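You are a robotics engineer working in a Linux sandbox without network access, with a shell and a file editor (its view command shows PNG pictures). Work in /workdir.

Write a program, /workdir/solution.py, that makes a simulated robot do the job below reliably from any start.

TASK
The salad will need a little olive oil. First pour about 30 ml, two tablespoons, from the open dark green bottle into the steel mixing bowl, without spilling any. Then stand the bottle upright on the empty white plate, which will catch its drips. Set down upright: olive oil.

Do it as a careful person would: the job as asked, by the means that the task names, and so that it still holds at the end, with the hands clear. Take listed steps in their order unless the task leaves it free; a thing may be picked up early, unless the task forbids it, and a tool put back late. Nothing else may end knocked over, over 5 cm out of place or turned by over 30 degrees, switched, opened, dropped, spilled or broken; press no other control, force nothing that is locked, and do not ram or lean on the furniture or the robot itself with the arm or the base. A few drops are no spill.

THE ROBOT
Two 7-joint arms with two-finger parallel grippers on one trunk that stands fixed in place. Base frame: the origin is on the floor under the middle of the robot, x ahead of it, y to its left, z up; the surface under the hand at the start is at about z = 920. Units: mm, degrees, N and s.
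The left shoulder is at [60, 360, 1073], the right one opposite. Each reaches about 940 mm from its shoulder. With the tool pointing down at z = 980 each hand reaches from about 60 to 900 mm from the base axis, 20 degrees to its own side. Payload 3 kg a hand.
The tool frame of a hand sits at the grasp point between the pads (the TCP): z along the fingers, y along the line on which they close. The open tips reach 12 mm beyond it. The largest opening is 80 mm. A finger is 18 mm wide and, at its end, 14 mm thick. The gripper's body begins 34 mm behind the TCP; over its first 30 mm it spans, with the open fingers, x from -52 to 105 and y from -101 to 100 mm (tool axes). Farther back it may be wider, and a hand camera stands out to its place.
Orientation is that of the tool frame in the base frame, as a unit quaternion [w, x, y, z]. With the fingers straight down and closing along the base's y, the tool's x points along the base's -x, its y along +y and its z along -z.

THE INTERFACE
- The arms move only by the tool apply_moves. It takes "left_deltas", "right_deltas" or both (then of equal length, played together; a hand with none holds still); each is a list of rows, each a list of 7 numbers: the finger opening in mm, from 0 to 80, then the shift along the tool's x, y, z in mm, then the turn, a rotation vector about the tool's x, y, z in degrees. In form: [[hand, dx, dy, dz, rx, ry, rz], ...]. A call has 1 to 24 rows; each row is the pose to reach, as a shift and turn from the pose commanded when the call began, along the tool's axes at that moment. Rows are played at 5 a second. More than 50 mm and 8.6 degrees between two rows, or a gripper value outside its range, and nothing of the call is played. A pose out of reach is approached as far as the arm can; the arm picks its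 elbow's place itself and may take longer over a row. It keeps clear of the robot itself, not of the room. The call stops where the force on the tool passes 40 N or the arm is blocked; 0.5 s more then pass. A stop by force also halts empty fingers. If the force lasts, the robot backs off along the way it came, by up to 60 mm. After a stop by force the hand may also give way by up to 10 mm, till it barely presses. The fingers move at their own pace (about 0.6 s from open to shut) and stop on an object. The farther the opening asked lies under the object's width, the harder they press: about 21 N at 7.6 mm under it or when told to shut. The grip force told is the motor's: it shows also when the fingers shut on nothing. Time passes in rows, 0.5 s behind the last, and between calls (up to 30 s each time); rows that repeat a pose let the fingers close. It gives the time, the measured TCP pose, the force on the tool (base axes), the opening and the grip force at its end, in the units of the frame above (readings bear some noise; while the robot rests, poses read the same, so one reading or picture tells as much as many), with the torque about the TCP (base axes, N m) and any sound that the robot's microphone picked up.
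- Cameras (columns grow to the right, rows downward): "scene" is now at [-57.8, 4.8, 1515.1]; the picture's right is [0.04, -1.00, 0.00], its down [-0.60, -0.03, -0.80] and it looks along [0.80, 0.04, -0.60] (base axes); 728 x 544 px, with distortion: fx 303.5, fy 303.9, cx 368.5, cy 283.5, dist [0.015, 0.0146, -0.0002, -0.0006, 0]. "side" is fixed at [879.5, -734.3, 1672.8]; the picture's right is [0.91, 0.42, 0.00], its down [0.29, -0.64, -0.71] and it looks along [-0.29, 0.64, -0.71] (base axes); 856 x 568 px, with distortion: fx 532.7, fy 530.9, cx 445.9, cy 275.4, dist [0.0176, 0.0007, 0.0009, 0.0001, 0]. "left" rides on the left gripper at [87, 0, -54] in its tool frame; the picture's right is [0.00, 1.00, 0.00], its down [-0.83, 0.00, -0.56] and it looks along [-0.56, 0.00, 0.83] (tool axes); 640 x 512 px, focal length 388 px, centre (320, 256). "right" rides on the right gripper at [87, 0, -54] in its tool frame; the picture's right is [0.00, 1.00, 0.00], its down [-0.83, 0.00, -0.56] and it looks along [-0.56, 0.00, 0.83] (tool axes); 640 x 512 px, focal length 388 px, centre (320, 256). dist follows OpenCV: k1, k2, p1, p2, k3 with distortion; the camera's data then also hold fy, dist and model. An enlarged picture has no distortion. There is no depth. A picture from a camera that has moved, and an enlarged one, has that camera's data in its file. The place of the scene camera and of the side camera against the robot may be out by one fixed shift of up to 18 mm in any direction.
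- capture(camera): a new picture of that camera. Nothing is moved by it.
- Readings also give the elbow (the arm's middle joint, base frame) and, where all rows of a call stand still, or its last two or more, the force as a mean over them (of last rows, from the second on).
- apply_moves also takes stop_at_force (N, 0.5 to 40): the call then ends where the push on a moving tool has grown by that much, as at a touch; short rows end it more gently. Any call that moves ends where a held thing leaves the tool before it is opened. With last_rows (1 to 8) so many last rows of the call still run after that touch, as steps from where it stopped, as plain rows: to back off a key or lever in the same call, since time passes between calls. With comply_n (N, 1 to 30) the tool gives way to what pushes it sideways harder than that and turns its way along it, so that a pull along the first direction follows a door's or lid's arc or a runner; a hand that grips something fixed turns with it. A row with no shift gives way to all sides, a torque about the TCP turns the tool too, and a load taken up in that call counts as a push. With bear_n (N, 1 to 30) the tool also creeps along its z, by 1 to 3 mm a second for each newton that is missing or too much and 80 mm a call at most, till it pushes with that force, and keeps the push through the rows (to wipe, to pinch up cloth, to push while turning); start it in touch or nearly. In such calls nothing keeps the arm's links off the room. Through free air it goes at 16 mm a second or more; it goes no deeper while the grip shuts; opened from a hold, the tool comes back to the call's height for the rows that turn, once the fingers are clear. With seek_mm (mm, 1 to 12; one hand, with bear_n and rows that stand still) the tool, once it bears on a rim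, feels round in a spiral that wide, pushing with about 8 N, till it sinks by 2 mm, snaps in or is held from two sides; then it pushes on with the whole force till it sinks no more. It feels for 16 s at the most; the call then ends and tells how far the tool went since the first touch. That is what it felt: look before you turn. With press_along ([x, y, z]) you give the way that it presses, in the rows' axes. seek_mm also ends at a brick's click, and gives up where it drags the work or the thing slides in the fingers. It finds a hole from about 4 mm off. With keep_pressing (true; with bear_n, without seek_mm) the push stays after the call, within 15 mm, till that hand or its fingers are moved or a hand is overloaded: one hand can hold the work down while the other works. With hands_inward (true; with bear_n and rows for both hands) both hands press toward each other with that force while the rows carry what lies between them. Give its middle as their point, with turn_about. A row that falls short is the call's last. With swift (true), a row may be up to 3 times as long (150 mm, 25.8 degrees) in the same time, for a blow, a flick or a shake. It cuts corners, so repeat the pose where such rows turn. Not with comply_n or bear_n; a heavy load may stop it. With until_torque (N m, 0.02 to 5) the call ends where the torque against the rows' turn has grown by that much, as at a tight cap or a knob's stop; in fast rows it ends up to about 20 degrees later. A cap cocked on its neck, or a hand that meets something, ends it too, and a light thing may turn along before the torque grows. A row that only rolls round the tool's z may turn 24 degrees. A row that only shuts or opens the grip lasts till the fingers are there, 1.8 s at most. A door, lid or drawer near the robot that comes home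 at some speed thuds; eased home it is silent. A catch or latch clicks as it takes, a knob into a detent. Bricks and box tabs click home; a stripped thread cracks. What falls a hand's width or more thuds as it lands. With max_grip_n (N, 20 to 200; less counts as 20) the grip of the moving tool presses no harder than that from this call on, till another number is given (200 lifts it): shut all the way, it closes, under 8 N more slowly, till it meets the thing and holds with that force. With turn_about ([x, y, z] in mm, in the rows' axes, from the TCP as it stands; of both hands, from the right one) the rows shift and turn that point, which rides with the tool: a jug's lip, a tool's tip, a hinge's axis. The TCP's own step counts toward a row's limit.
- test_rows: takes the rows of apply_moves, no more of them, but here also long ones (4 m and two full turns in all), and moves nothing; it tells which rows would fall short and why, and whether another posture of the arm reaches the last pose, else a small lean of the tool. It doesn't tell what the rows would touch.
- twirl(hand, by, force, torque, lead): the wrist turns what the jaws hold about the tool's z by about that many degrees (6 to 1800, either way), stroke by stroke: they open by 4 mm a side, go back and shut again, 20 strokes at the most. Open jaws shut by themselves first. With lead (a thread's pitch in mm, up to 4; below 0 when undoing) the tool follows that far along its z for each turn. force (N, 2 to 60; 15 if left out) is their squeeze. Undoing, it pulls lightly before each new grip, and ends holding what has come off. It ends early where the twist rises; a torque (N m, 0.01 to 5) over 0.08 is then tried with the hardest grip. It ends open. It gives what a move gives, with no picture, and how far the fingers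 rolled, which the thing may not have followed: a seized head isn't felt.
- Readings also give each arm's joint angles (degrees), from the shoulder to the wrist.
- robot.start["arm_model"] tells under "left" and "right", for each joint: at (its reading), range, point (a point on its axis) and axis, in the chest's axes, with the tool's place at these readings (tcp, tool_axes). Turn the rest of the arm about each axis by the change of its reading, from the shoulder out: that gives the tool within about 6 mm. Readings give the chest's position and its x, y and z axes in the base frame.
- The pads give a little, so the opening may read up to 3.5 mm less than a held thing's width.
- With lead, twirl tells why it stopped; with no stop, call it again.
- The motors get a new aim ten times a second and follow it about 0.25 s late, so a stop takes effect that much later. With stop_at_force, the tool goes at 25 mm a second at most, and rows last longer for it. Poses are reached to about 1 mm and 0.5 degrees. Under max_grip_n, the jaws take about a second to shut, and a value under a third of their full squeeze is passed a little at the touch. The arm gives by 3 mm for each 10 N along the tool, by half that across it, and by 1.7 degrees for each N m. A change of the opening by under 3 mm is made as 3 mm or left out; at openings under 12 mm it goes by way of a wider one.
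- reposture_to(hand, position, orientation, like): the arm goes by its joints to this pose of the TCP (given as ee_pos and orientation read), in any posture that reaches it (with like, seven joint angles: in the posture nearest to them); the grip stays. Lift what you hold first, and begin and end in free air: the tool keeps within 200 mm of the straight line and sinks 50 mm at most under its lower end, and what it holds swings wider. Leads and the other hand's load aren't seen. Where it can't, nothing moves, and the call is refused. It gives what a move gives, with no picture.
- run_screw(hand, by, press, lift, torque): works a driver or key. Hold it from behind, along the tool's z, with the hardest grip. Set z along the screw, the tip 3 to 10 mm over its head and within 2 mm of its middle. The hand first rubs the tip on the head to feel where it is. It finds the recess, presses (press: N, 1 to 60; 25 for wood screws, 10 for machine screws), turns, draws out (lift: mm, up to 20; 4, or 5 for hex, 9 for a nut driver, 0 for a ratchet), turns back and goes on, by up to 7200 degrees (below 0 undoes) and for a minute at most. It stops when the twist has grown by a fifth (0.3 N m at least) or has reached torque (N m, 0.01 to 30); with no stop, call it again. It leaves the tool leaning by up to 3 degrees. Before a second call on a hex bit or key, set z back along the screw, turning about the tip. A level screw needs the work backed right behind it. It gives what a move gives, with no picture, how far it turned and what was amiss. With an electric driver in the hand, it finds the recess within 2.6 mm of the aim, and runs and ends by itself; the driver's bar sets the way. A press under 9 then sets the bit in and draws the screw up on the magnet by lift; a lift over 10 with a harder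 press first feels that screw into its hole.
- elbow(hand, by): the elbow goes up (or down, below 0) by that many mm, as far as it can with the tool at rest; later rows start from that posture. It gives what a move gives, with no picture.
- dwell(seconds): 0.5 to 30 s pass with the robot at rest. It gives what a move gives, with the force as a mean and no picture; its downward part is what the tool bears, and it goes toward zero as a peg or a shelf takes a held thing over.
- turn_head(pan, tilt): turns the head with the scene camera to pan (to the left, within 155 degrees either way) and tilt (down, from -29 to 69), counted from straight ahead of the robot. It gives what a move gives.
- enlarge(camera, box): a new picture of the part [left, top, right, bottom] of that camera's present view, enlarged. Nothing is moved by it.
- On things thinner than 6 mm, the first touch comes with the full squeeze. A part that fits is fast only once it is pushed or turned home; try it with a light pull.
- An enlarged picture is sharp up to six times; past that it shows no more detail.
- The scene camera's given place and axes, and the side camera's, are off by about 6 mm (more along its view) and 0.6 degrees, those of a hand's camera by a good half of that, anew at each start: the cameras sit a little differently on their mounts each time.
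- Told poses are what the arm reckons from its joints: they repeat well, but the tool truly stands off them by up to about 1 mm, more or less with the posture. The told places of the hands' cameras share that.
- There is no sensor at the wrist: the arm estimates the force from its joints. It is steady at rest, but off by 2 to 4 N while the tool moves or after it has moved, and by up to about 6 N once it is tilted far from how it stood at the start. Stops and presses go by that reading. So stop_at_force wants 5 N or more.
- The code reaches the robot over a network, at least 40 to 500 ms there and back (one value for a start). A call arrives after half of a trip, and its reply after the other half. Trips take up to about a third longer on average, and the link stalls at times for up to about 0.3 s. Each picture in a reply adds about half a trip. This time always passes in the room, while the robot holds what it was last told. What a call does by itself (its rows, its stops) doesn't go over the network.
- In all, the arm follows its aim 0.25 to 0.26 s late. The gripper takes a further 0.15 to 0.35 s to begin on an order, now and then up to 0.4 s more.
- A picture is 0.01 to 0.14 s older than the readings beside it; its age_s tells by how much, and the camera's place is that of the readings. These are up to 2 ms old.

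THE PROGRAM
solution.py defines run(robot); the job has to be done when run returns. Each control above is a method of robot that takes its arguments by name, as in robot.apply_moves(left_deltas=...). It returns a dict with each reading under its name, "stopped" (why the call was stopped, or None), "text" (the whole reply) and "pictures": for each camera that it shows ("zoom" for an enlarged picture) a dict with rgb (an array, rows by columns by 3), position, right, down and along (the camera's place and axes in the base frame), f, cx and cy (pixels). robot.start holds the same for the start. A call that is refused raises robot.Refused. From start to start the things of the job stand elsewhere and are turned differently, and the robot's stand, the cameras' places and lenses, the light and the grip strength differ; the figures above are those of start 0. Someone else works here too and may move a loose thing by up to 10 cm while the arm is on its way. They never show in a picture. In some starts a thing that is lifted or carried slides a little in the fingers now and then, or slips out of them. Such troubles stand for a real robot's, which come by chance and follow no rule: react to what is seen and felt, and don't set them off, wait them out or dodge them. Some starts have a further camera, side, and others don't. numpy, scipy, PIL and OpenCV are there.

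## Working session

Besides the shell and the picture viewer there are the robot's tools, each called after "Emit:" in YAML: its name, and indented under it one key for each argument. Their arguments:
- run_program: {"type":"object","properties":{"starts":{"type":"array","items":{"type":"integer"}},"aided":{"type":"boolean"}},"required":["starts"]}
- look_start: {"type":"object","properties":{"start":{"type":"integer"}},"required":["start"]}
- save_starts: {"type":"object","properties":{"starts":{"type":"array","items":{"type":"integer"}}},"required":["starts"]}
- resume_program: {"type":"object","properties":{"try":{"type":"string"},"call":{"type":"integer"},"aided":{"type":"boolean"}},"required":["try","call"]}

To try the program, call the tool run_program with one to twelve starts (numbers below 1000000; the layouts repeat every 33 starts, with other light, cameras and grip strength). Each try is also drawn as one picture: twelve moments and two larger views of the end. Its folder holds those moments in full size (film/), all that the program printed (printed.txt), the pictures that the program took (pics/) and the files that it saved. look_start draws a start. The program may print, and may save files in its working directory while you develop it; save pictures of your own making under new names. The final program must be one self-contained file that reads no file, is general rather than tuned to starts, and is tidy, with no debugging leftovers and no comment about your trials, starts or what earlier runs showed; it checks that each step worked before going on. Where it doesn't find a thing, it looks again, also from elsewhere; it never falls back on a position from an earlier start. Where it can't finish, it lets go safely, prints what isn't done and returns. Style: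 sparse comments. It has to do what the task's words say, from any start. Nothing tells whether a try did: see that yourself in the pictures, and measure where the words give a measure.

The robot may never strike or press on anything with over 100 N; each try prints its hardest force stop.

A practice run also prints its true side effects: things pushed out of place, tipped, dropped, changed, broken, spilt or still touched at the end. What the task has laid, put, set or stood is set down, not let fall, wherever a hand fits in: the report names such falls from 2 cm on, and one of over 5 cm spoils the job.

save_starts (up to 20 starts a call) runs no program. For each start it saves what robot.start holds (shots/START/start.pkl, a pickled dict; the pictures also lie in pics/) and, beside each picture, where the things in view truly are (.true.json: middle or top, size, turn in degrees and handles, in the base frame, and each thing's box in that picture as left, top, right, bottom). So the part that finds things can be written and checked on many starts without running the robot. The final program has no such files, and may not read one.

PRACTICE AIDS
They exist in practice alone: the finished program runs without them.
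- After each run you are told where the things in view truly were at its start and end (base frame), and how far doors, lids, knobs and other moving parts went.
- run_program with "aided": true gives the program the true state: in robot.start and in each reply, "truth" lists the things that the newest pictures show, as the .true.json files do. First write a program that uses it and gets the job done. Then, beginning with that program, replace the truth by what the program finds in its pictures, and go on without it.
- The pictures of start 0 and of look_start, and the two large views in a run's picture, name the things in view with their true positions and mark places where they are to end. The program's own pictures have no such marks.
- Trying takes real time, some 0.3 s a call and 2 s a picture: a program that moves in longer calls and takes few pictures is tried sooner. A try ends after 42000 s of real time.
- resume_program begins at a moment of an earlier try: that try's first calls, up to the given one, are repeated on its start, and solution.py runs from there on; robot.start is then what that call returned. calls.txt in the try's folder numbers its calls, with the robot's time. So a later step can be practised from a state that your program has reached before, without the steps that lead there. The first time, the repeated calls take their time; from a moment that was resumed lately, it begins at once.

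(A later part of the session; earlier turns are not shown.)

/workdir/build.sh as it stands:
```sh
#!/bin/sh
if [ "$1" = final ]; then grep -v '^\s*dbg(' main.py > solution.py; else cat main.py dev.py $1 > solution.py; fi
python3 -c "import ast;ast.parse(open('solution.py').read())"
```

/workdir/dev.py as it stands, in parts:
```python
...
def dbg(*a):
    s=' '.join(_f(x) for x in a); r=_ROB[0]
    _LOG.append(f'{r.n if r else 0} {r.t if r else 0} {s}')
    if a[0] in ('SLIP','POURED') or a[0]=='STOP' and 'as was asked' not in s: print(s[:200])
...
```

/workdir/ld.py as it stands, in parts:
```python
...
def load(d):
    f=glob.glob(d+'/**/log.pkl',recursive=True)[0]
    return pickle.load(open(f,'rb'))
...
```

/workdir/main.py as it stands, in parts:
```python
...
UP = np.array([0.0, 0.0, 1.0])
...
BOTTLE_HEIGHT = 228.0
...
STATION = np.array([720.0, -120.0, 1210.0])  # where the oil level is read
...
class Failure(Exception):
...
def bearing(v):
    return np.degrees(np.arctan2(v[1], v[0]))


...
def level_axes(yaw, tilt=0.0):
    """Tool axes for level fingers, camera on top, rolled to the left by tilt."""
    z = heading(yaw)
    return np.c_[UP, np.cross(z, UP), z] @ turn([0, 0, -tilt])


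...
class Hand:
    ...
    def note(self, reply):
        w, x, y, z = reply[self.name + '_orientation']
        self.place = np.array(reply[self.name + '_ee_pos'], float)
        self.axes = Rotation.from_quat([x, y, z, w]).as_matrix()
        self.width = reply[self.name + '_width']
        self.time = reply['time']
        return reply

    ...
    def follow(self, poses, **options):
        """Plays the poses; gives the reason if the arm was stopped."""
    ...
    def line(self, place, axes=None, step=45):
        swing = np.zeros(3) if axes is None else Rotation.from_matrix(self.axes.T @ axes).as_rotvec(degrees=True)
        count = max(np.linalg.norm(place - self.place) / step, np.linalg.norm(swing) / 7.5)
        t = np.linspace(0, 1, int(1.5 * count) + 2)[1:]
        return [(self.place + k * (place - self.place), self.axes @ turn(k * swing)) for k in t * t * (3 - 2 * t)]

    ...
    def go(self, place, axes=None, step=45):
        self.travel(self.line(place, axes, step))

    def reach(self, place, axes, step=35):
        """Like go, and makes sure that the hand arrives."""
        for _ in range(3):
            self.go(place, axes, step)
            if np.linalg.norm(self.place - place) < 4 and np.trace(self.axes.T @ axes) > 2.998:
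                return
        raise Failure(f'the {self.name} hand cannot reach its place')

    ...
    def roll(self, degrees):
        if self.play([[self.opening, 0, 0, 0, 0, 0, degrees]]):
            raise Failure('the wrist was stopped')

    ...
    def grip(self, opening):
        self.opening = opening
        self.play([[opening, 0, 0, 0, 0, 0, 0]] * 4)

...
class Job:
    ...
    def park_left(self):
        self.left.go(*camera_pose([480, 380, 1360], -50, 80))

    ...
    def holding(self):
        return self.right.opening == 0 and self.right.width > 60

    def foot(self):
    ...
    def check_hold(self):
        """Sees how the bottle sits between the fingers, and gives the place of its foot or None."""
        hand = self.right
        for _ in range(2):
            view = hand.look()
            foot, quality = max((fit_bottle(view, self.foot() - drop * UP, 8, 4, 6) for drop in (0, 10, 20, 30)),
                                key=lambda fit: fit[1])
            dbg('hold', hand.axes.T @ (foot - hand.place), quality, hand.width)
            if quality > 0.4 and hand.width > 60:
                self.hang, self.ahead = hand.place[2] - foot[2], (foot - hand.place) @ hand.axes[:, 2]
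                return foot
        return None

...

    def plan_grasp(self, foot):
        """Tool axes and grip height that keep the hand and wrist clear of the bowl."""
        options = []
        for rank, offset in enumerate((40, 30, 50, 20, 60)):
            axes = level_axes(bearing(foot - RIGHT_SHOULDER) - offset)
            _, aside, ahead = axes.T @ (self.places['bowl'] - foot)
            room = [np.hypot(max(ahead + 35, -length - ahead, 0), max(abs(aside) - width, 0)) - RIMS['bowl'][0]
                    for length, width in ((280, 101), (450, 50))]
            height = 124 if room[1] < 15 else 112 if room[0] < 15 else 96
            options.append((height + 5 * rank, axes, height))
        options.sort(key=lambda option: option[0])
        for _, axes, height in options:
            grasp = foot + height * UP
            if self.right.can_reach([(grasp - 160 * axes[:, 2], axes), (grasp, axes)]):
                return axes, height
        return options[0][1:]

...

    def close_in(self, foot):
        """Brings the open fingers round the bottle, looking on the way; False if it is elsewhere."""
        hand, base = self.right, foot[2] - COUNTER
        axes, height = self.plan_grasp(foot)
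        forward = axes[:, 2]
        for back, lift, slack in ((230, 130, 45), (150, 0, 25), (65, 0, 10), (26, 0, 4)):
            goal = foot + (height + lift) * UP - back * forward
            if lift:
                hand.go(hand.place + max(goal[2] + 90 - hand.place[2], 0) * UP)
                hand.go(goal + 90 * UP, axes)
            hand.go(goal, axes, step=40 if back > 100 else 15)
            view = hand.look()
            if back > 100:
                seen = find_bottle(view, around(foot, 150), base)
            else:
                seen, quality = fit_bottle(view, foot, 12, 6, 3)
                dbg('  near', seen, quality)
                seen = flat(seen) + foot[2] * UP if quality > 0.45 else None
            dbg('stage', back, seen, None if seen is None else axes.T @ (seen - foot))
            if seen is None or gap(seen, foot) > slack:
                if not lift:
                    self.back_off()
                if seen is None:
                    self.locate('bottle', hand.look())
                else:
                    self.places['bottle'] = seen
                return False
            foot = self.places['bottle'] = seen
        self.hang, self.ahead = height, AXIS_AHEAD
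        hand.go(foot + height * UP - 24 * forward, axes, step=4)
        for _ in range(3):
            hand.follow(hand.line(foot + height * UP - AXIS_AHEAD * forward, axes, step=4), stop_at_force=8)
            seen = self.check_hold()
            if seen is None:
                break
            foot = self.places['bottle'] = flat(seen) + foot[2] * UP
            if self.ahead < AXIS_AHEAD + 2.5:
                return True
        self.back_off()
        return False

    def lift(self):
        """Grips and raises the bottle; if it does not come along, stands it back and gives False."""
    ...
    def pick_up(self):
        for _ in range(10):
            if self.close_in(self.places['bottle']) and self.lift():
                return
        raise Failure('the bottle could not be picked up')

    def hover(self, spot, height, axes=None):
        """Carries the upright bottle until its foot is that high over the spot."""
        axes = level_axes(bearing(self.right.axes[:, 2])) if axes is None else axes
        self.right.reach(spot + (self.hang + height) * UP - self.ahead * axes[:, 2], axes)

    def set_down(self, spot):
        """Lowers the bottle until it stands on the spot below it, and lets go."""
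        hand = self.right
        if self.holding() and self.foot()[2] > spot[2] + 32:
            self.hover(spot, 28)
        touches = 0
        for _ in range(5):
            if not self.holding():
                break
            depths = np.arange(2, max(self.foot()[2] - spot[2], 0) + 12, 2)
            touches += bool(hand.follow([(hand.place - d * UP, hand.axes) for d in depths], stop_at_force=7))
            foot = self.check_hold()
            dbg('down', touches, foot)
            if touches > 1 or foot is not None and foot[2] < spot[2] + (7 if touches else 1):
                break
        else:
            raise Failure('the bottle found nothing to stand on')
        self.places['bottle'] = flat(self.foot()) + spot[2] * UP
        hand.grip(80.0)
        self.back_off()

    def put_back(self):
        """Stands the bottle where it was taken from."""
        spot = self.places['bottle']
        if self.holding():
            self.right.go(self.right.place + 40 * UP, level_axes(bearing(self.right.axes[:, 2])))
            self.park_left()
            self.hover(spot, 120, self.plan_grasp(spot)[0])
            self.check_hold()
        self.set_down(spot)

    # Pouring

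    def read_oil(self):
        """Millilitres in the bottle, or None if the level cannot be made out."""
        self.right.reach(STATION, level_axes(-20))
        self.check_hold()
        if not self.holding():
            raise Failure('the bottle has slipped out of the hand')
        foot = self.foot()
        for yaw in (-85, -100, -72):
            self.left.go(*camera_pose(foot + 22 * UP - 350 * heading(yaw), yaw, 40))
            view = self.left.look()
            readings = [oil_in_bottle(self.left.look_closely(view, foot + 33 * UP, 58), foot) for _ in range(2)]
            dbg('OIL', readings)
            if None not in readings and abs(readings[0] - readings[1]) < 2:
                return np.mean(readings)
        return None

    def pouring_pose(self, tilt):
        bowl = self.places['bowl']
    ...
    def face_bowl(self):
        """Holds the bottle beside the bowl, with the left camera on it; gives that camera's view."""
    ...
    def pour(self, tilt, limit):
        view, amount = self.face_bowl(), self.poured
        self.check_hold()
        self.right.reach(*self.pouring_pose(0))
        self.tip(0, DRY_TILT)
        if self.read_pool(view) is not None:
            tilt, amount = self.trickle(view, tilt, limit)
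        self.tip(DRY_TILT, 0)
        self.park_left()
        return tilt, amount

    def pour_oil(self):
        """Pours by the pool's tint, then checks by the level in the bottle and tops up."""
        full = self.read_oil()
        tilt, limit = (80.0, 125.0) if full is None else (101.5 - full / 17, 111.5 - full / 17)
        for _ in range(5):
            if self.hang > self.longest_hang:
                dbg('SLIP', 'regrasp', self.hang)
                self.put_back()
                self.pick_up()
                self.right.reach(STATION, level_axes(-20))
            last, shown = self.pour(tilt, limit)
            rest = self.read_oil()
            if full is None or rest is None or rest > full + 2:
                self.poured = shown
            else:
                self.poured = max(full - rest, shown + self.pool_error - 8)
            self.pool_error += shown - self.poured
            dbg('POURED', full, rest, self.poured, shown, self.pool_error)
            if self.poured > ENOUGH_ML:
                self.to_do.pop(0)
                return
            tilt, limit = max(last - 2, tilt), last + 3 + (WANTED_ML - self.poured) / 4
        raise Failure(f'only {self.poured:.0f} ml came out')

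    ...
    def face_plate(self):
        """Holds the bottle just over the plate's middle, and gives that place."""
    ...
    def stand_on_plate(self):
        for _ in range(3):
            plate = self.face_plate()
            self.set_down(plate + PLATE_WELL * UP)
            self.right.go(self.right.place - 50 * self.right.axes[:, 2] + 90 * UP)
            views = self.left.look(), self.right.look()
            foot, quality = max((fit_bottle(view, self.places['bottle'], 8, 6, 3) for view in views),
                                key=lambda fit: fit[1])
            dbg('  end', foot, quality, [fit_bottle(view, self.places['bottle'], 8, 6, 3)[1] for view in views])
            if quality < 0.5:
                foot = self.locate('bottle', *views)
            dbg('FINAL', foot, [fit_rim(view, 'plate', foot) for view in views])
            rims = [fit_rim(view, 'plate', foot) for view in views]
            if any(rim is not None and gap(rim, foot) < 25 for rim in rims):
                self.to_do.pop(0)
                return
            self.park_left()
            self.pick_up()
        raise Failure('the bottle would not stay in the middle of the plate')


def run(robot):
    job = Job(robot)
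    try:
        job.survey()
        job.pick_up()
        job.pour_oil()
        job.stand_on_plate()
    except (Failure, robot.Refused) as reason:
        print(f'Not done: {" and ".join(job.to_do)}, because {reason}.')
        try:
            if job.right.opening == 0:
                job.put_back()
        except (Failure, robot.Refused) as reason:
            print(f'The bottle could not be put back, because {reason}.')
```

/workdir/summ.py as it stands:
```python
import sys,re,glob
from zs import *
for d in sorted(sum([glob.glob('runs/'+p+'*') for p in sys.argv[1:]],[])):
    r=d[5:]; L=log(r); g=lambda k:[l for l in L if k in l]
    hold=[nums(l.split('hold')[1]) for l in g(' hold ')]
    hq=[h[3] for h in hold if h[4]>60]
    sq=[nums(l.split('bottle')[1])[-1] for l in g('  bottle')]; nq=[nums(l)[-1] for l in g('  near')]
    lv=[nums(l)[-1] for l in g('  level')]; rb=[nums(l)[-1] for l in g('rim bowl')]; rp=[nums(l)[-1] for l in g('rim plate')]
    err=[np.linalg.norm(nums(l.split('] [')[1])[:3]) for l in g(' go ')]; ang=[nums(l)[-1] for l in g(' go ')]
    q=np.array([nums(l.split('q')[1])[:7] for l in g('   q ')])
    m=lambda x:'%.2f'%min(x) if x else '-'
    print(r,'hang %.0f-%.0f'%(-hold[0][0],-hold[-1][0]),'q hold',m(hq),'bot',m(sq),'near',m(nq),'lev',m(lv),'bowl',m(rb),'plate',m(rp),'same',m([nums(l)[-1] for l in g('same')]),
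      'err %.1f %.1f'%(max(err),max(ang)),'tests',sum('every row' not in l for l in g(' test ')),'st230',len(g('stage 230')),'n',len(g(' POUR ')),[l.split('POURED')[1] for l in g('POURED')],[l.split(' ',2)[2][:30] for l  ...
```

```bash
cd /workdir && python3 summ.py 017; grep -v '   q ' runs/017_start44/log.txt | sed -n 1,130p | cut -c1-200
```

```text
017_start44 hang 96-102 q hold 0.64 bot 0.90 near 0.81 lev 0.94 bowl 0.83 plate 0.86 same 0.96 err 1.9 0.5 tests 0 st230 5 n 26 [' 214.23 195.25 18.98 19.34 0.36', ' 214.23 183.58 30.66 31.99 1.70'] ['SLIP 28 119.64', 'SLIP 28 127.03', 'SLIP 125 95.63', 'SLIP regrasp 96.84']
017_start46 hang 98-98 q hold 0.69 bot 0.74 near 0.80 lev 0.82 bowl 0.75 plate 0.00 same 0.96 err 1.9 0.5 tests 0 st230 2 n 23 [' 207.94 187.75 20.19 19.71 -0.48', ' 207.94 180.78 27.17 28.85 1.20'] ['SLIP regrasp 98.28']
1 1.4 go right [ 499.8 -229.8 1330.2] [-0.2  0.2  0.2] 0.20
2 4.2 go left [ 541.   307.2 1321.7] [-0.1   0.02 -0.23] 0.37
3 4.2   truth [827.0, -39.0, 1034.0] 0
3 4.2 mount right [-0.25 -0.66  9.27 -0.01  0.02  0.11]
4 4.2   truth [827.0, -39.0, 1034.0] 0
4 4.2 mount left [ 1.78  0.05 -6.96  0.05  0.   -0.26]
4 4.2   rim bowl [ 689.63 -299.63  114.66] 1.00
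4 4.2 FOUND bowl [ 689.63 -299.63  920.  ]
4 4.2   rim plate [468.4   13.03 106.18] 1.00
4 4.2 FOUND plate [468.4   13.03 920.  ]
4 4.2   bottle [825.83 -41.6  923.07] 0.99
4 4.2 FOUND bottle [825.83 -41.6  920.  ]
6 8.7 test every row is in reach
7 9.6 go right [ 660.  -129.7 1329.9] [ 0.  -0.2  0.1] 0.27
8 11.5 go right [ 606.2   26.6 1236.3] [-0.18 -0.68  0.3 ] 0.10
9 12.9 go right [ 606.    28.  1145.6] [-0.38  0.72 -0.4 ] 0.02
10 12.9   truth [827.0, -39.0, 1034.0] 0
10 12.9   bottle [826.52 -38.61 919.88] 1.00
10 12.9 stage 230 [826.52 -38.61 920.  ] [ 0.   -3.06 -0.23]
11 15.0 go right [ 684.     5.8 1016.7] [ 0.6  -0.51  0.7 ] 0.14
12 15.0   truth [827.0, -39.0, 1034.0] 0
12 15.0   bottle [826.09 -38.3  919.74] 0.98
12 15.0 stage 150 [826.09 -38.3  920.  ] [ 0.   -0.17 -0.51]
13 17.7 go right [ 763.8  -18.9 1015. ] [-0.27 -0.07 -1.  ] 0.18
14 17.7   truth [827.0, -39.0, 1034.0] 0
14 17.7   near [825.82 -38.23 919.8 ] 0.83
14 17.7 stage 65 [825.82 -38.23 920.  ] [ 0.    0.02 -0.27]
15 19.3 go right [ 801.3  -29.5 1016.4] [0.29 0.95 0.4 ] 0.34
16 19.3   truth [827.0, -39.0, 1034.0] 0
16 19.3   near [826.15 -38.5  919.54] 0.83
16 19.3 stage 26 [826.15 -38.5  920.  ] [0.   0.15 0.39]
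17 20.4 go right [ 802.7  -32.  1016.3] [-0.55 -0.69  0.3 ] 0.14
19 22.4   truth [827.0, -39.0, 1034.0] 0
19 22.4 hold [-96.39   0.05   6.24] 0.64 80.00
22 26.1   truth [827.0, -38.0, 1036.0] 0
22 26.1 hold [-119.62   -0.68    6.61] 0.73 77.40
22 26.1 SLIP 28 119.64
23 28.3 STOP right stopped in row 6 (right hand): the force on the tool changed by as much as was asked; the commanded pose now lies on the row's line, as far along as the tool got
24 28.3   truth [827.0, -38.0, 1034.0] 0
24 28.3 hold [-119.82   -0.5     5.87] 0.71 77.40
24 28.3 down 1 [826.25 -37.19 920.28]
26 32.0 go right [ 786.3  -25.7 1039.7] [-0.83 -0.36 -0.4 ] 0.00
27 33.6 go right [ 720.6   -4.3 1089.6] [ 1.04  0.27 -0.1 ] 0.16
28 33.6 test every row is in reach
29 35.2 go right [ 720.2   -4.1 1236.4] [-0.4  0.2  0.4] 0.16
30 36.6 go right [ 606.9   29.8 1236.3] [ 0.54 -0.47  0.3 ] 0.23
31 38.0 go right [ 605.3   30.3 1145.2] [-1.06  0.03 -0.8 ] 0.44
32 38.0   truth [827.0, -38.0, 1034.0] 0
32 38.0   bottle [827.29 -37.63 919.72] 0.92
32 38.0 stage 230 [827.29 -37.63 920.  ] [ 0.   -0.39  1.12]
33 40.2 go right [ 684.3    7.6 1016.7] [0.32 0.92 0.7 ] 0.08
34 40.2   truth [827.0, -38.0, 1034.0] 0
34 40.2   bottle [825.62 -37.2  919.68] 0.98
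34 40.2 stage 150 [825.62 -37.2  920.  ] [ 0.    0.08 -1.71]
35 42.9 go right [ 764.1  -18.6 1015.5] [ 0.58 -0.6  -0.5 ] 0.06
36 42.9   truth [827.0, -38.0, 1034.0] 0
36 42.9   near [825.57 -37.3  919.84] 0.86
36 42.9 stage 65 [825.57 -37.3  920.  ] [ 0.    0.11 -0.03]
37 44.5 go right [ 800.4  -29.  1016.2] [-0.33  0.62  0.2 ] 0.10
38 44.5   truth [827.0, -38.0, 1034.0] 0
38 44.5   near [825.93 -37.34 919.69] 0.84
38 44.5 stage 26 [825.93 -37.34 920.  ] [ 0.   -0.07  0.36]
39 45.7 go right [ 803.   -30.3 1015.4] [-0.   -0.05 -0.6 ] 0.10
41 47.6   truth [827.0, -38.0, 1034.0] 0
41 47.6 hold [-96.64  -0.27   6.87] 0.73 80.00
44 51.8   truth [828.0, -37.0, 1034.0] 0
44 51.8 hold [-127.04   -0.45    8.74] 0.72 77.60
44 51.8 SLIP 28 127.03
45 53.5 STOP right stopped in row 4 (right hand): the force on the tool changed by as much as was asked; the commanded pose now lies on the row's line, as far along as the tool got
46 53.5   truth [828.0, -37.0, 1034.0] 0
46 53.5 hold [-126.18   -0.78    7.26] 0.67 77.60
46 53.5 down 1 [827.35 -36.41 920.43]
48 57.2 go right [ 786.6  -25.4 1046.3] [ 0.06 -0.68 -0.35] 0.00
49 58.8 go right [ 719.3   -4.6 1096.8] [-0.39  0.25  0.6 ] 0.11
50 58.8 test every row is in reach
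51 60.5 go right [ 719.5   -4.8 1236.2] [ 0.2 -0.2  0.2] 0.15
52 61.8 go right [ 607.4   29.7 1236. ] [ 0.21 -1.06  0.  ] 0.26
53 63.2 go right [ 606.8   32.1 1146.1] [-0.39  1.34  0.1 ] 0.36
54 63.2   truth [828.0, -37.0, 1034.0] 0
54 63.2   bottle [827.23 -36.55 919.95] 0.90
54 63.2 stage 230 [827.23 -36.55 920.  ] [ 0.   -0.64  0.11]
55 65.4 go right [ 684.4    8.1 1015.2] [ 0.48  0.37 -0.8 ] 0.37
56 65.4   truth [828.0, -37.0, 1034.0] 0
56 65.4   bottle [826.52 -36.37 919.79] 0.91
56 65.4 stage 150 [826.52 -36.37 920.  ] [ 0.    0.04 -0.74]
57 68.2 go right [ 764.2  -16.7 1015.9] [-0.21  0.49 -0.1 ] 0.37
58 68.2   truth [828.0, -37.0, 1034.0] 0
58 68.2   near [826.63 -36.04 919.9 ] 0.83
58 68.2 stage 65 [826.63 -36.04 920.  ] [ 0.   -0.35  0.01]
59 69.7 go right [ 801.9  -28.  1016.4] [0.11 0.37 0.4 ] 0.08
60 69.7   truth [828.0, -37.0, 1034.0] 0
60 69.7   near [826.7  -36.22 919.63] 0.81
60 69.7 stage 26 [826.7  -36.22 920.  ] [0.   0.15 0.12]
61 70.7 go right [ 803.6  -29.1 1016.2] [-0.17  0.03  0.2 ] 0.18
63 72.7   truth [828.0, -37.0, 1034.0] 0
63 72.7 hold [-95.71  -0.76   7.11] 0.71 80.00
66 76.5   truth [828.0, -37.0, 1061.0] 0
66 76.5 hold [-95.63  -0.53   7.33] 0.85 77.60
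67 78.2 STOP right stopped in row 4 (right hand): the held thing left the tool; the commanded pose is now the measured one
68 78.2   truth [828.0, -36.0, 1034.0] 0
68 78.2 hold [-103.24   -0.36   10.45] 0.28 26.60
69 78.2   truth [828.0, -36.0, 1034.0] 0
69 78.2 hold [-131.44   -3.65   10.51] 0.31 26.60
69 78.2 SLIP 125 95.63
71 83.0 go right [ 787.2  -24.1 1123.8] [ 0.03 -0.27  0.15] 0.16
72 84.5 go right [ 719.7   -3.7 1173.1] [-0.59 -0.15 -0.6 ] 0.00
73 84.5 test every row is in reach
74 85.8 go right [ 720.    -3.7 1236.7] [0.3 0.  0.7] 0.08
75 87.1 go right [ 607.8   31.1 1235.6] [ 0.18 -0.23 -0.4 ] 0.29
76 88.5 go right [ 607.6   31.6 1145.3] [-0.02  0.27 -0.7 ] 0.17
77 88.5   truth [828.0, -35.0, 1034.0] 0
77 88.5   bottle [828.17 -34.87 919.2 ] 0.96
77 88.5 stage 230 [828.17 -34.87 920.  ] [ 0.   -1.74  0.26]
78 90.6 go right [ 684.     9.5 1015.9] [-0.84  0.16 -0.1 ] 0.34
79 90.6   truth [828.0, -35.0, 1034.0] 0
79 90.6   bottle [827.14 -34.31 920.11] 0.97
79 90.6 stage 150 [827.14 -34.31 920.  ] [ 0.   -0.22 -1.15]
80 93.3 go right [ 764.5  -14.8 1015.9] [-0.52  0.36 -0.1 ] 0.11
81 93.3   truth [828.0, -35.0, 1034.0] 0
81 93.3   near [827.01 -34.23 919.62] 0.86
81 93.3 stage 65 [827.01 -34.23 920.  ] [ 0.   -0.04 -0.14]
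82 94.9 go right [ 802.8  -27.1 1016.6] [ 0.63 -0.53  0.6 ] 0.16
83 94.9   truth [828.0, -35.0, 1034.0] 0
83 94.9   near [827.6  -34.83 919.69] 0.83
83 94.9 stage 26 [827.6  -34.83 920.  ] [0.   0.4  0.74]
84 95.8 go right [ 804.4  -28.4 1015.7] [-0.27 -0.64 -0.3 ] 0.05
86 97.8   truth [828.0, -35.0, 1034.0] 0
86 97.8 hold [-96.05   0.01   6.65] 0.70 80.00
89 101.3   truth [829.0, -35.0, 1062.0] 0
89 101.3 hold [-95.61  -0.81   6.87] 0.76 77.40
```

View /workdir/runs/017_start44/film.png

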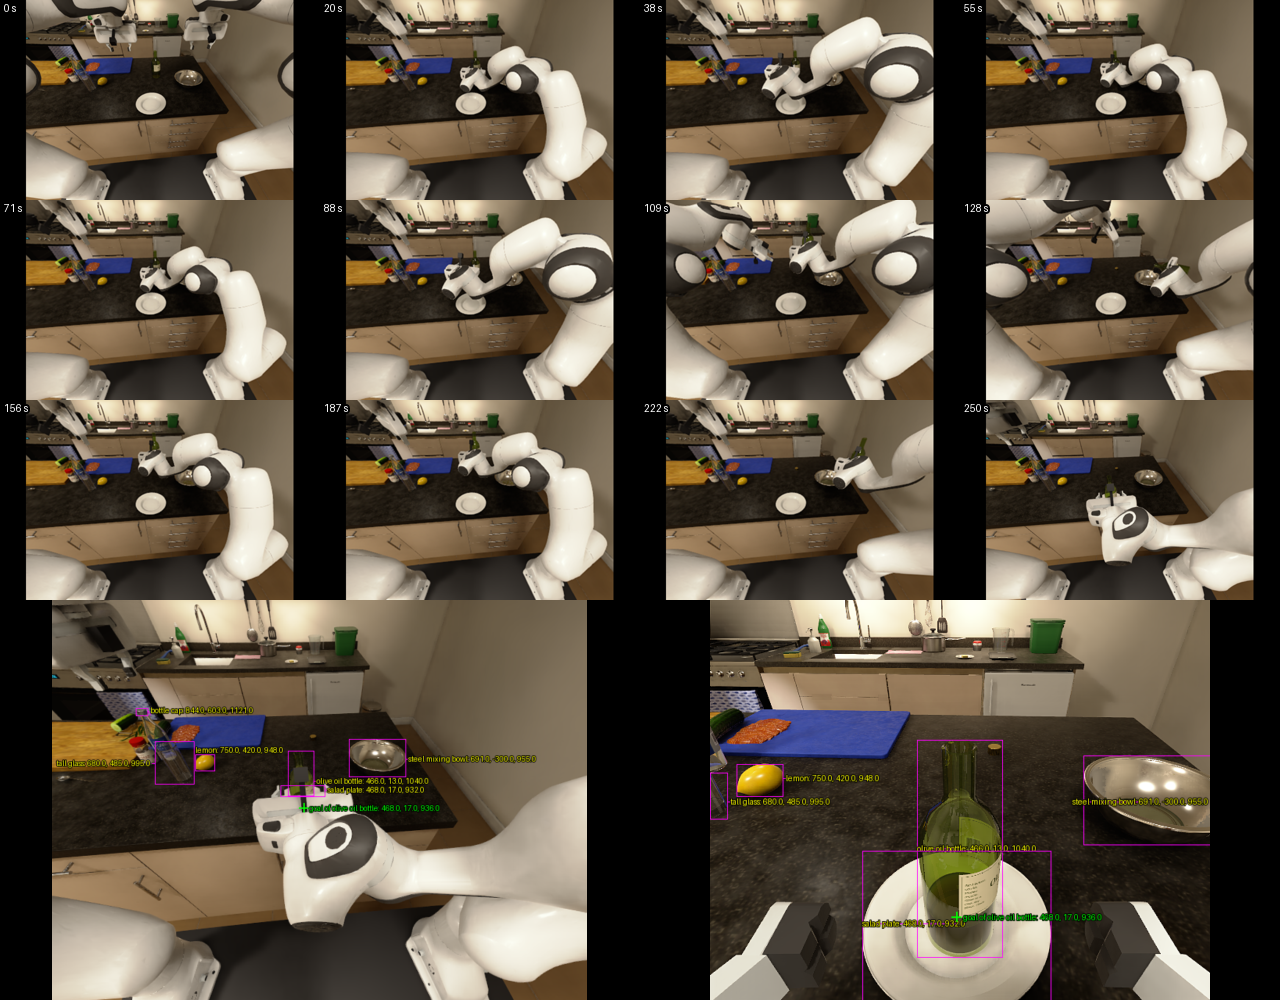

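```bash
cd /workdir && python3 - <<'EOF'
import pickle
C=pickle.load(open('runs/017_start44/calls.pkl','rb'))
for n,k,kw,r in C:
    if 18<=n<=25 or 40<=n<=47 or 62<=n<=70 or 85<=n<=93:
        t=[o for o in r.get('truth',[]) if 'olive' in o['name']]
        print(n,k,len(kw.get('right_deltas',[])),r.get('time'),r.get('right_ee_pos'),'w',r.get('right_width'),'g',r.get('right_gripper_force'),'F',r.get('right_ft_force'),t[0]['centre'] if t else '', [l for l in r['text'].split('\n') if 'sound' in l.lower() or 'heard' in l.lower()])
EOF
grep -l SLIP runs/*/log.txt; grep SLIP runs/*/log.txt
```

```text
18 apply_moves 7 22.4 [820.5, -36.3, 1016.3] w 80.0 g 0.1 F [1.5, 1.2, 2.9] [827.0, -39.0, 1034.0] []
19 capture 0 None None w None g None F None [827.0, -39.0, 1034.0] []
20 apply_moves 4 24.6 [820.4, -36.5, 1016.2] w 77.4 g 35.7 F [0.1, 0.8, 3.6] [827.0, -39.0, 1034.0] []
21 apply_moves 5 26.1 [820.1, -36.1, 1042.0] w 77.4 g 35.7 F [0.9, 1.6, -4.6] [827.0, -38.0, 1036.0] []
22 capture 0 None None w None g None F None [827.0, -38.0, 1036.0] []
23 apply_moves 7 28.3 [820.5, -35.9, 1040.1] w 77.4 g 36.2 F [1.2, 0.0, 1.2] [827.0, -38.0, 1034.0] []
24 capture 0 None None w None g None F None [827.0, -38.0, 1034.0] []
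25 apply_moves 4 30.0 [820.5, -35.9, 1040.1] w 80.0 g 0.1 F [1.5, 0.1, 2.5] [827.0, -38.0, 1034.0] []
40 apply_moves 7 47.6 [819.7, -35.3, 1016.7] w 80.0 g 0.1 F [0.8, 2.2, 3.5] [827.0, -38.0, 1034.0] []
41 capture 0 None None w None g None F None [827.0, -38.0, 1034.0] []
42 apply_moves 4 49.6 [819.6, -35.4, 1016.6] w 77.6 g 36.3 F [0.8, 2.3, 3.7] [827.0, -38.0, 1034.0] []
43 apply_moves 5 51.8 [819.8, -35.0, 1046.7] w 77.6 g 35.7 F [3.1, 2.8, 5.1] [828.0, -37.0, 1034.0] []
44 capture 0 None None w None g None F None [828.0, -37.0, 1034.0] []
45 apply_moves 5 53.5 [820.0, -35.0, 1046.6] w 77.6 g 36.6 F [2.7, 1.3, 1.2] [828.0, -37.0, 1034.0] []
46 capture 0 None None w None g None F None [828.0, -37.0, 1034.0] []
47 apply_moves 4 55.3 [820.0, -35.0, 1046.7] w 80.0 g 0.1 F [2.8, 1.5, 2.0] [828.0, -37.0, 1034.0] []
62 apply_moves 7 72.7 [820.3, -34.8, 1015.6] w 80.0 g 0.1 F [1.1, 0.8, 1.3] [828.0, -37.0, 1034.0] []
63 capture 0 None None w None g None F None [828.0, -37.0, 1034.0] []
64 apply_moves 4 74.9 [820.2, -34.7, 1015.8] w 77.6 g 35.6 F [0.7, 1.7, 1.7] [828.0, -37.0, 1034.0] []
65 apply_moves 5 76.5 [820.5, -34.7, 1043.1] w 77.6 g 35.6 F [1.9, 0.8, -4.0] [828.0, -37.0, 1061.0] []
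66 capture 0 None None w None g None F None [828.0, -37.0, 1061.0] []
67 apply_moves 5 78.2 [820.4, -34.3, 1123.8] w 26.6 g 35.9 F [2.0, 3.5, 3.4] [828.0, -36.0, 1034.0] []
68 capture 0 None None w None g None F None [828.0, -36.0, 1034.0] []
69 capture 0 None None w None g None F None [828.0, -36.0, 1034.0] []
70 apply_moves 4 81.0 [820.6, -34.2, 1123.7] w 80.0 g 0.0 F [2.5, 1.8, 1.8] [828.0, -35.0, 1034.0] []
85 apply_moves 7 97.8 [821.1, -32.6, 1015.9] w 80.0 g 0.1 F [2.2, 1.5, 2.0] [828.0, -35.0, 1034.0] []
86 capture 0 None None w None g None F None [828.0, -35.0, 1034.0] []
87 apply_moves 4 99.8 [821.1, -32.5, 1015.9] w 77.4 g 36.2 F [2.6, 0.7, 2.7] [828.0, -35.0, 1034.0] []
88 apply_moves 5 101.3 [821.9, -32.7, 1044.0] w 77.4 g 36.0 F [2.0, 0.5, -3.7] [829.0, -35.0, 1062.0] []
89 capture 0 None None w None g None F None [829.0, -35.0, 1062.0] []
90 apply_moves 5 103.3 [821.1, -32.3, 1140.7] w 77.4 g 36.0 F [1.3, 1.1, -3.6] [828.0, -35.0, 1159.0] []
91 capture 0 None None w None g None F None [828.0, -35.0, 1159.0] []
92 apply_moves 7 105.7 [719.7, -120.4, 1210.3] w 77.4 g 35.7 F [2.5, 1.7, -3.0] [727.0, -123.0, 1229.0] []
93 capture 0 None None w None g None F None [727.0, -123.0, 1228.0] []
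runs/013_start1/log.txt
runs/014_start12/log.txt
runs/015_start1/log.txt
runs/017_start44/log.txt
runs/017_start46/log.txt
runs/013_start1/log.txt:22 30.8 SLIP
runs/014_start12/log.txt:22 29.7 SLIP
runs/015_start1/log.txt:25 31.7 SLIP 125 96.49
runs/017_start44/log.txt:22 26.1 SLIP 28 119.64
runs/017_start44/log.txt:44 51.8 SLIP 28 127.03
runs/017_start44/log.txt:69 78.2 SLIP 125 95.63
runs/017_start44/log.txt:145 150.1 SLIP regrasp 96.84
runs/017_start46/log.txt:75 96.8 SLIP regrasp 98.28
```

```bash
cd /workdir && grep -v '   q ' runs/017_start46/log.txt | tail -42 | cut -c1-200
```

```text
140 193.7   truth [726.0, -123.0, 1229.0] 0
140 193.7 hold [-96.08   0.87   7.36] 0.77 77.70
141 197.5 go left [ 704.4  130.  1167.9] [ 0.2   0.06 -0.13] 0.27
142 197.5   truth [726.0, -123.0, 1229.0] 0
143 197.5   level [1.95 0.01] 0.88
143 197.5   level [53.23  0.  ] 0.93
144 197.5   level [1.99 0.01] 0.88
144 197.5   level [53.31  0.  ] 0.94
144 197.5 OIL [180.69, 180.86]
144 197.5 POURED 207.94 180.78 27.17 28.85 1.20
145 200.2 go right [ 719.6 -120.7 1209.6] [-0.4 -0.7 -0.4] 0.29
146 203.4 go left [ 566.   409.8 1322.6] [ 0.71  1.02 -1.19] 0.44
147 203.4   truth [727.0, -124.0, 1229.0] 1
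147 203.4   rim plate [552.3  371.06 106.13] 1.00
147 203.4 FOUND plate [552.3  371.06 920.  ]
148 203.4 test every row is in reach
149 209.8 go right [ 545.3  369.7 1127.5] [0.07 0.67 1.41] 0.12
150 209.8   truth [553.0, 371.0, 1146.0] 0
150 209.8 hold [-96.3    0.77   6.89] 0.78 77.70
151 209.8   truth [553.0, 371.0, 1146.0] 0
151 209.8   rim plate [551.9  370.98 106.36] 0.67
152 212.4 go right [ 545.8  369.3 1061.1] [ 0.12  0.14 -0.19] 0.14
153 212.4   truth [554.0, 371.0, 1080.0] 0
153 212.4 hold [-96.63   0.28   6.72] 0.72 77.70
154 212.4   truth [554.0, 371.0, 1080.0] 0
154 212.4   rim plate [552.02 370.97 106.29] 0.55
155 214.7 go right [ 545.7  369.5 1051.5] [-0.14  0.28  0.88] 0.08
156 219.2 STOP right stopped in row 19 (right hand): the force on the tool changed by as much as was asked; the commanded pose now lies on the row's line, as far along as the tool got
157 219.2   truth [554.0, 371.0, 1040.0] 0
157 219.2 hold [-97.6    0.47   7.24] 0.72 77.70
157 219.2 down 1 [553.09 371.04 924.1 ]
159 223.8 go right [ 511.6  359.8 1022.1] [0.05 0.01 0.2 ] 0.00
160 225.6 go right [ 445.2  339.5 1071.5] [ 0.91 -1.08 -0.6 ] 0.00
161 227.3 go right [ 396.7  325.9 1162.1] [-0.42  0.13  0.6 ] 0.00
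162 227.3   truth [553.0, 371.0, 1040.0] 0
163 227.3   truth [553.0, 371.0, 1040.0] 0
163 227.3   end [551.39 370.6  926.05] 0.80 [0.49, 0.80]
163 227.3   rim plate [552.1  371.21 106.2 ] 0.96
163 227.3   rim plate [551.46 371.48 104.56] 0.98
163 227.3 FINAL [551.39 370.6  926.05] [[552.1  371.21 920.  ], [551.46 371.48 920.  ]]
163 227.3   rim plate [552.1  371.21 106.2 ] 0.96
163 227.3   rim plate [551.46 371.48 104.56] 0.98
```

```bash
cd /workdir && python3 - <<'EOF'
import pickle
for run,lo,hi in (('015_start1',18,30),('013_start1',18,26),('014_start12',18,26),('014_start3',18,26)):
    C=pickle.load(open(f'runs/{run}/calls.pkl','rb')); print(run)
    for n,k,kw,r in C:
        if lo<=n<=hi:
            t=[o for o in r.get('truth',[]) if 'olive' in o['name']]
            print(' ',n,k,len(kw.get('right_deltas',[])),r.get('time'),r.get('right_ee_pos'),'w',r.get('right_width'),'g',r.get('right_gripper_force'),'F',r.get('right_ft_force'),t[0]['centre'] if t else '',(r.get('stopped') or '')[:70])
C=pickle.load(open(f'runs/017_start44/calls.pkl','rb'))
print(C[66][3]['text'][:1500]); print([round(r[1],1) for r in C[66][2]['right_deltas']])
EOF
```

```text
015_start1
  18 apply_moves 7 25.9 [692.2, 102.2, 1015.7] w 80.1 g 0.1 F [0.4, -0.2, 0.7] [698.0, 102.0, 1034.0] 
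  19 capture 0 None None w None g None F None [698.0, 102.0, 1034.0] 
  20 apply_moves 4 28.3 [692.0, 102.4, 1015.9] w 77.3 g 28.5 F [-0.1, -0.6, 1.5] [698.0, 102.0, 1034.0] 
  21 apply_moves 3 29.6 [691.6, 102.4, 1030.0] w 77.3 g 28.1 F [2.9, 0.9, -5.1] [698.0, 102.0, 1048.0] 
  22 capture 0 None None w None g None F None [698.0, 102.0, 1048.0] 
  23 apply_moves 6 31.7 [691.7, 102.5, 1125.3] w 49.0 g 0.1 F [4.2, 0.0, -0.6] [698.0, 102.0, 1034.0] stopped in row 5 (right hand): the held thing left the tool; the comma
  24 capture 0 None None w None g None F None [698.0, 102.0, 1034.0] 
  25 capture 0 None None w None g None F None [698.0, 102.0, 1034.0] 
  26 apply_moves 4 35.3 [691.8, 102.7, 1125.0] w 79.8 g 0.1 F [3.8, 0.3, -0.3] [698.0, 102.0, 1034.0] 
  27 apply_moves 7 37.4 [657.0, 104.5, 1125.4] w 79.8 g 0.1 F [3.4, 0.7, 1.0] [698.0, 102.0, 1034.0] 
  28 apply_moves 5 39.1 [586.8, 109.4, 1175.3] w 79.8 g 0.1 F [4.1, -0.2, 0.3] [698.0, 102.0, 1034.0] 
  29 test_rows 2 None None w None g None F None [698.0, 102.0, 1034.0] 
  30 apply_moves 3 40.5 [586.8, 109.7, 1236.6] w 79.8 g 0.1 F [3.3, 0.5, -0.2] [698.0, 102.0, 1034.0] 
013_start1
  18 apply_moves 7 26.9 [692.1, 102.9, 1022.0] w 80.1 g 0.0 F [2.4, 0.6, 1.2] [698.0, 102.0, 1034.0] 
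  19 capture 0 None None w None g None F None [698.0, 102.0, 1034.0] 
  20 apply_moves 4 29.5 [692.0, 102.6, 1022.1] w 77.3 g 28.2 F [1.7, 0.8, 0.9] [698.0, 102.0, 1034.0] 
  21 apply_moves 3 30.8 [692.5, 102.8, 1038.3] w 77.3 g 27.7 F [4.5, 1.6, 3.3] [697.0, 102.0, 1034.0] 
  22 capture 0 None None w None g None F None [697.0, 102.0, 1034.0] 
  23 apply_moves 9 33.2 [692.5, 102.8, 1038.3] w 77.3 g 28.4 F [4.7, 2.0, 1.5] [697.0, 102.0, 1034.0] stopped in row 5 (right hand): the force on the tool changed by as muc
  24 apply_moves 4 34.7 [691.6, 103.1, 1038.2] w 80.1 g 0.1 F [4.0, 1.0, 2.1] [698.0, 101.0, 1034.0] 
  25 apply_moves 7 36.8 [656.8, 106.1, 1038.0] w 80.1 g 0.1 F [5.3, 0.8, 1.1] [697.0, 101.0, 1034.0] 
  26 apply_moves 5 38.4 [587.3, 110.9, 1088.4] w 80.1 g 0.0 F [3.5, 0.5, -0.5] [697.0, 101.0, 1034.0] 
014_start12
  18 apply_moves 7 25.8 [667.9, -91.6, 1021.6] w 80.0 g 0.0 F [1.7, 2.2, -4.0] [673.0, -91.0, 1034.0] 
  19 capture 0 None None w None g None F None [673.0, -91.0, 1034.0] 
  20 apply_moves 4 28.3 [667.8, -90.9, 1021.9] w 76.0 g 30.7 F [1.9, 2.8, -3.6] [673.0, -92.0, 1034.0] 
  21 apply_moves 3 29.7 [668.3, -91.6, 1037.7] w 75.9 g 30.5 F [2.3, 0.9, -1.1] [674.0, -93.0, 1034.0] 
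  22 capture 0 None None w None g None F None [674.0, -93.0, 1034.0] 
  23 apply_moves 9 31.8 [668.2, -91.7, 1037.7] w 76.0 g 30.8 F [2.6, 0.6, -5.2] [674.0, -93.0, 1034.0] stopped in row 4 (right hand): the force on the tool changed by as muc
  24 apply_moves 4 33.7 [668.3, -91.7, 1037.7] w 80.0 g 0.1 F [2.0, 0.6, -2.1] [674.0, -93.0, 1034.0] 
  25 apply_moves 7 35.8 [634.8, -81.5, 1037.5] w 80.0 g 0.0 F [1.5, 0.2, -3.1] [674.0, -93.0, 1034.0] 
  26 apply_moves 5 37.5 [568.3, -60.9, 1087.6] w 80.0 g 0.0 F [1.8, 1.0, -3.0] [674.0, -93.0, 1034.0] 
014_start3
  18 apply_moves 7 28.2 [866.0, 13.0, 1021.5] w 80.0 g 0.1 F [0.0, -0.8, -2.9] [872.0, 10.0, 1034.0] 
  19 capture 0 None None w None g None F None [872.0, 10.0, 1034.0] 
  20 apply_moves 4 31.0 [866.2, 12.5, 1022.5] w 77.0 g 25.0 F [0.5, -1.6, 0.5] [872.0, 11.0, 1034.0] 
  21 apply_moves 3 32.5 [865.6, 13.3, 1035.6] w 77.0 g 24.9 F [1.7, -2.0, -8.0] [872.0, 12.0, 1047.0] 
  22 capture 0 None None w None g None F None [872.0, 12.0, 1047.0] 
  23 apply_moves 6 35.2 [866.3, 13.1, 1146.5] w 77.0 g 24.7 F [3.0, -2.0, -8.7] [872.0, 11.0, 1158.0] 
  24 apply_moves 9 38.0 [719.9, -120.5, 1210.8] w 76.2 g 24.1 F [0.4, -0.7, -9.5] [727.0, -124.0, 1222.0] 
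  25 capture 0 None None w None g None F None [727.0, -123.0, 1222.0] 
  26 apply_moves 0 41.7 [720.1, -120.2, 1210.5] w 76.2 g 23.6 F [0.7, 0.0, -8.0] [727.0, -123.0, 1221.0] 
time: 78.2
left_ee_pos: [541.0, 307.4, 1321.6]
left_orientation: [0.08, 0.421, 0.903, -0.038]
left_ft_force: [-0.2, 3.2, 1.4]
left_moment: [-0.15, -0.09, -0.05]
left_width: 80.0
left_gripper_force: 0.1
left_joint angles: [10.4, -15.6, -5.9, 100.6, 5.8, 87.8, -45.3]
left_elbow: [56.0, 368.9, 1399.1]
right_ee_pos: [820.4, -34.3, 1123.8]
right_orientation: [0.105, 0.699, -0.105, 0.7]
right_ft_force: [2.0, 3.5, 3.4]
right_moment: [0.21, -0.05, -0.42]
right_width: 26.6
right_gripper_force: 35.9
right_joint angles: [23.9, 35.7, 9.0, 83.0, -117.0, 56.5, -55.2]
right_elbow: [284.1, -247.1, 1282.0]
right joints allow a turn about the tool's z of: [180.0, -150.0]
chest position: [-0.1, -0.0, 1072.9]
chest axes: [[1.0, 0.0, 0.0], [0.0, 1.0, -0.0001], [0.0, 0.0001, 1.0]]
head pan, tilt: [-4.6, 47.3]
stopped in row 4 (right hand): the held thing left the tool; the commanded pose is now the measured one
[10.1, 34.3, 63.2, 87.4, 97.5]
```

```bash
cd /workdir && cp main.py main_017.py && python3 - <<'EOF'
s=open('main.py').read()
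def rep(a,b):
    global s
    assert s.count(a)==1,(s.count(a),a)
    s=s.replace(a,b)
rep("""        self.width = reply[self.name + '_width']
""","""        self.width, self.squeeze = reply[self.name + '_width'], reply[self.name + '_gripper_force']
""")
rep("""        return self.right.opening == 0 and self.right.width > 60
""","""        \"\"\"Whether the fingers have the bottle, if only by its neck.\"\"\"
        return self.right.squeeze > 10 and self.right.width > 20
""")
rep("""    def plan_grasp(self, foot):
""","""    def plan_grasp(self, foot, variant=0):
""")
rep("enumerate((40, 30, 50, 20, 60))","enumerate(np.roll([40, 30, 50, 20, 60], -variant))")
rep("    def close_in(self, foot):\n","    def close_in(self, foot, variant):\n")
rep("        axes, height = self.plan_grasp(foot)\n","        axes, height = self.plan_grasp(foot, variant)\n")
rep("foot[2] * UP if quality > 0.45 else None","foot[2] * UP if quality > 0.4 else None")
rep("""        hand = self.right
        start, hang = hand.place, self.hang
        hand.grip(0.0)
        for rise, step, slack in ((28, 10, 10), (125, 30, 18)):
            stopped = hand.follow(hand.line(start + rise * UP, step=step))
            if self.check_hold() is None or stopped or self.hang > hang + slack:
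                dbg('SLIP', rise, self.hang)
                self.set_down(self.places['bottle'])
                return False
""","""        hand, hang = self.right, self.hang
        hand.grip(0.0)
        stopped = hand.follow(hand.line(hand.place + 125 * UP, step=20))
        if self.check_hold() is None or stopped or self.hang > hang + 18:
            dbg('SLIP', 'lift', self.hang, hand.width, hand.squeeze)
            self.set_down(self.places['bottle'])
            return False
""")
rep("""        for _ in range(10):
            if self.close_in(self.places['bottle']) and self.lift():
""","""        for attempt in range(10):
            if self.close_in(self.places['bottle'], attempt // 2) and self.lift():
""")
rep("""        if self.holding() and self.foot()[2] > spot[2] + 32:
            self.hover(spot, 28)
""","""        if self.holding():
            margin = BOTTLE_HEIGHT - self.hang if self.check_hold() is None else 28
            if self.foot()[2] > spot[2] + margin + 4:
                self.hover(spot, margin)
""")
rep("""        spot = self.places['bottle']
        if self.holding():
            self.right.go(self.right.place + 40 * UP, level_axes(bearing(self.right.axes[:, 2])))
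            self.park_left()
            self.hover(spot, 120, self.plan_grasp(spot)[0])
            self.check_hold()
        self.set_down(spot)
""","""        spot = self.places['bottle']
        if self.holding():
            self.right.go(self.right.place + 40 * UP, level_axes(bearing(self.right.axes[:, 2])))
        self.park_left()
        if self.holding():
            self.hover(spot, 160, self.plan_grasp(spot)[0])
        self.set_down(spot)

    def regrasp(self):
        dbg('SLIP', 'regrasp', self.hang, self.right.width, self.right.squeeze)
        self.put_back()
        self.pick_up()
        self.right.reach(STATION, level_axes(-20))

    def carrying(self, step):
        \"\"\"Does a step with the bottle in hand; if it slips out, takes it up anew and starts over.\"\"\"
        for _ in range(3):
            try:
                result = step()
                if self.holding() and self.right.width > 60:
                    return result
            except Failure:
                if self.holding() and self.right.width > 60:
                    raise
            self.regrasp()
        raise Failure('the bottle kept slipping out of the hand')
""")
rep("""        self.check_hold()
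        if not self.holding():
            raise Failure('the bottle has slipped out of the hand')
        foot = self.foot()
""","""        self.check_hold()
        foot = self.foot()
""")
rep("view, amount = self.face_bowl(), self.poured","view, amount = self.carrying(self.face_bowl), self.poured")
rep("full = self.read_oil()","full = self.carrying(self.read_oil)")
rep("rest = self.read_oil()","rest = self.carrying(self.read_oil)")
rep("""                dbg('SLIP', 'regrasp', self.hang)
                self.put_back()
                self.pick_up()
                self.right.reach(STATION, level_axes(-20))
""","""                self.regrasp()
""")
rep("plate = self.face_plate()","plate = self.carrying(self.face_plate)")
rep("""        job.stand_on_plate()
""","""        job.stand_on_plate()
        print(f'Poured {job.poured:.0f} ml; the bottle stands on the plate.')
""")
open('main.py','w').write(s)
EOF
grep -n "def find\b\|def find(" main.py; grep -n "holding()" main.py; ./build.sh
```

```text
669:        if self.holding():
675:            if not self.holding():
692:        if self.holding():
695:        if self.holding():
710:                if self.holding() and self.right.width > 60:
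713:                if self.holding() and self.right.width > 60:
```

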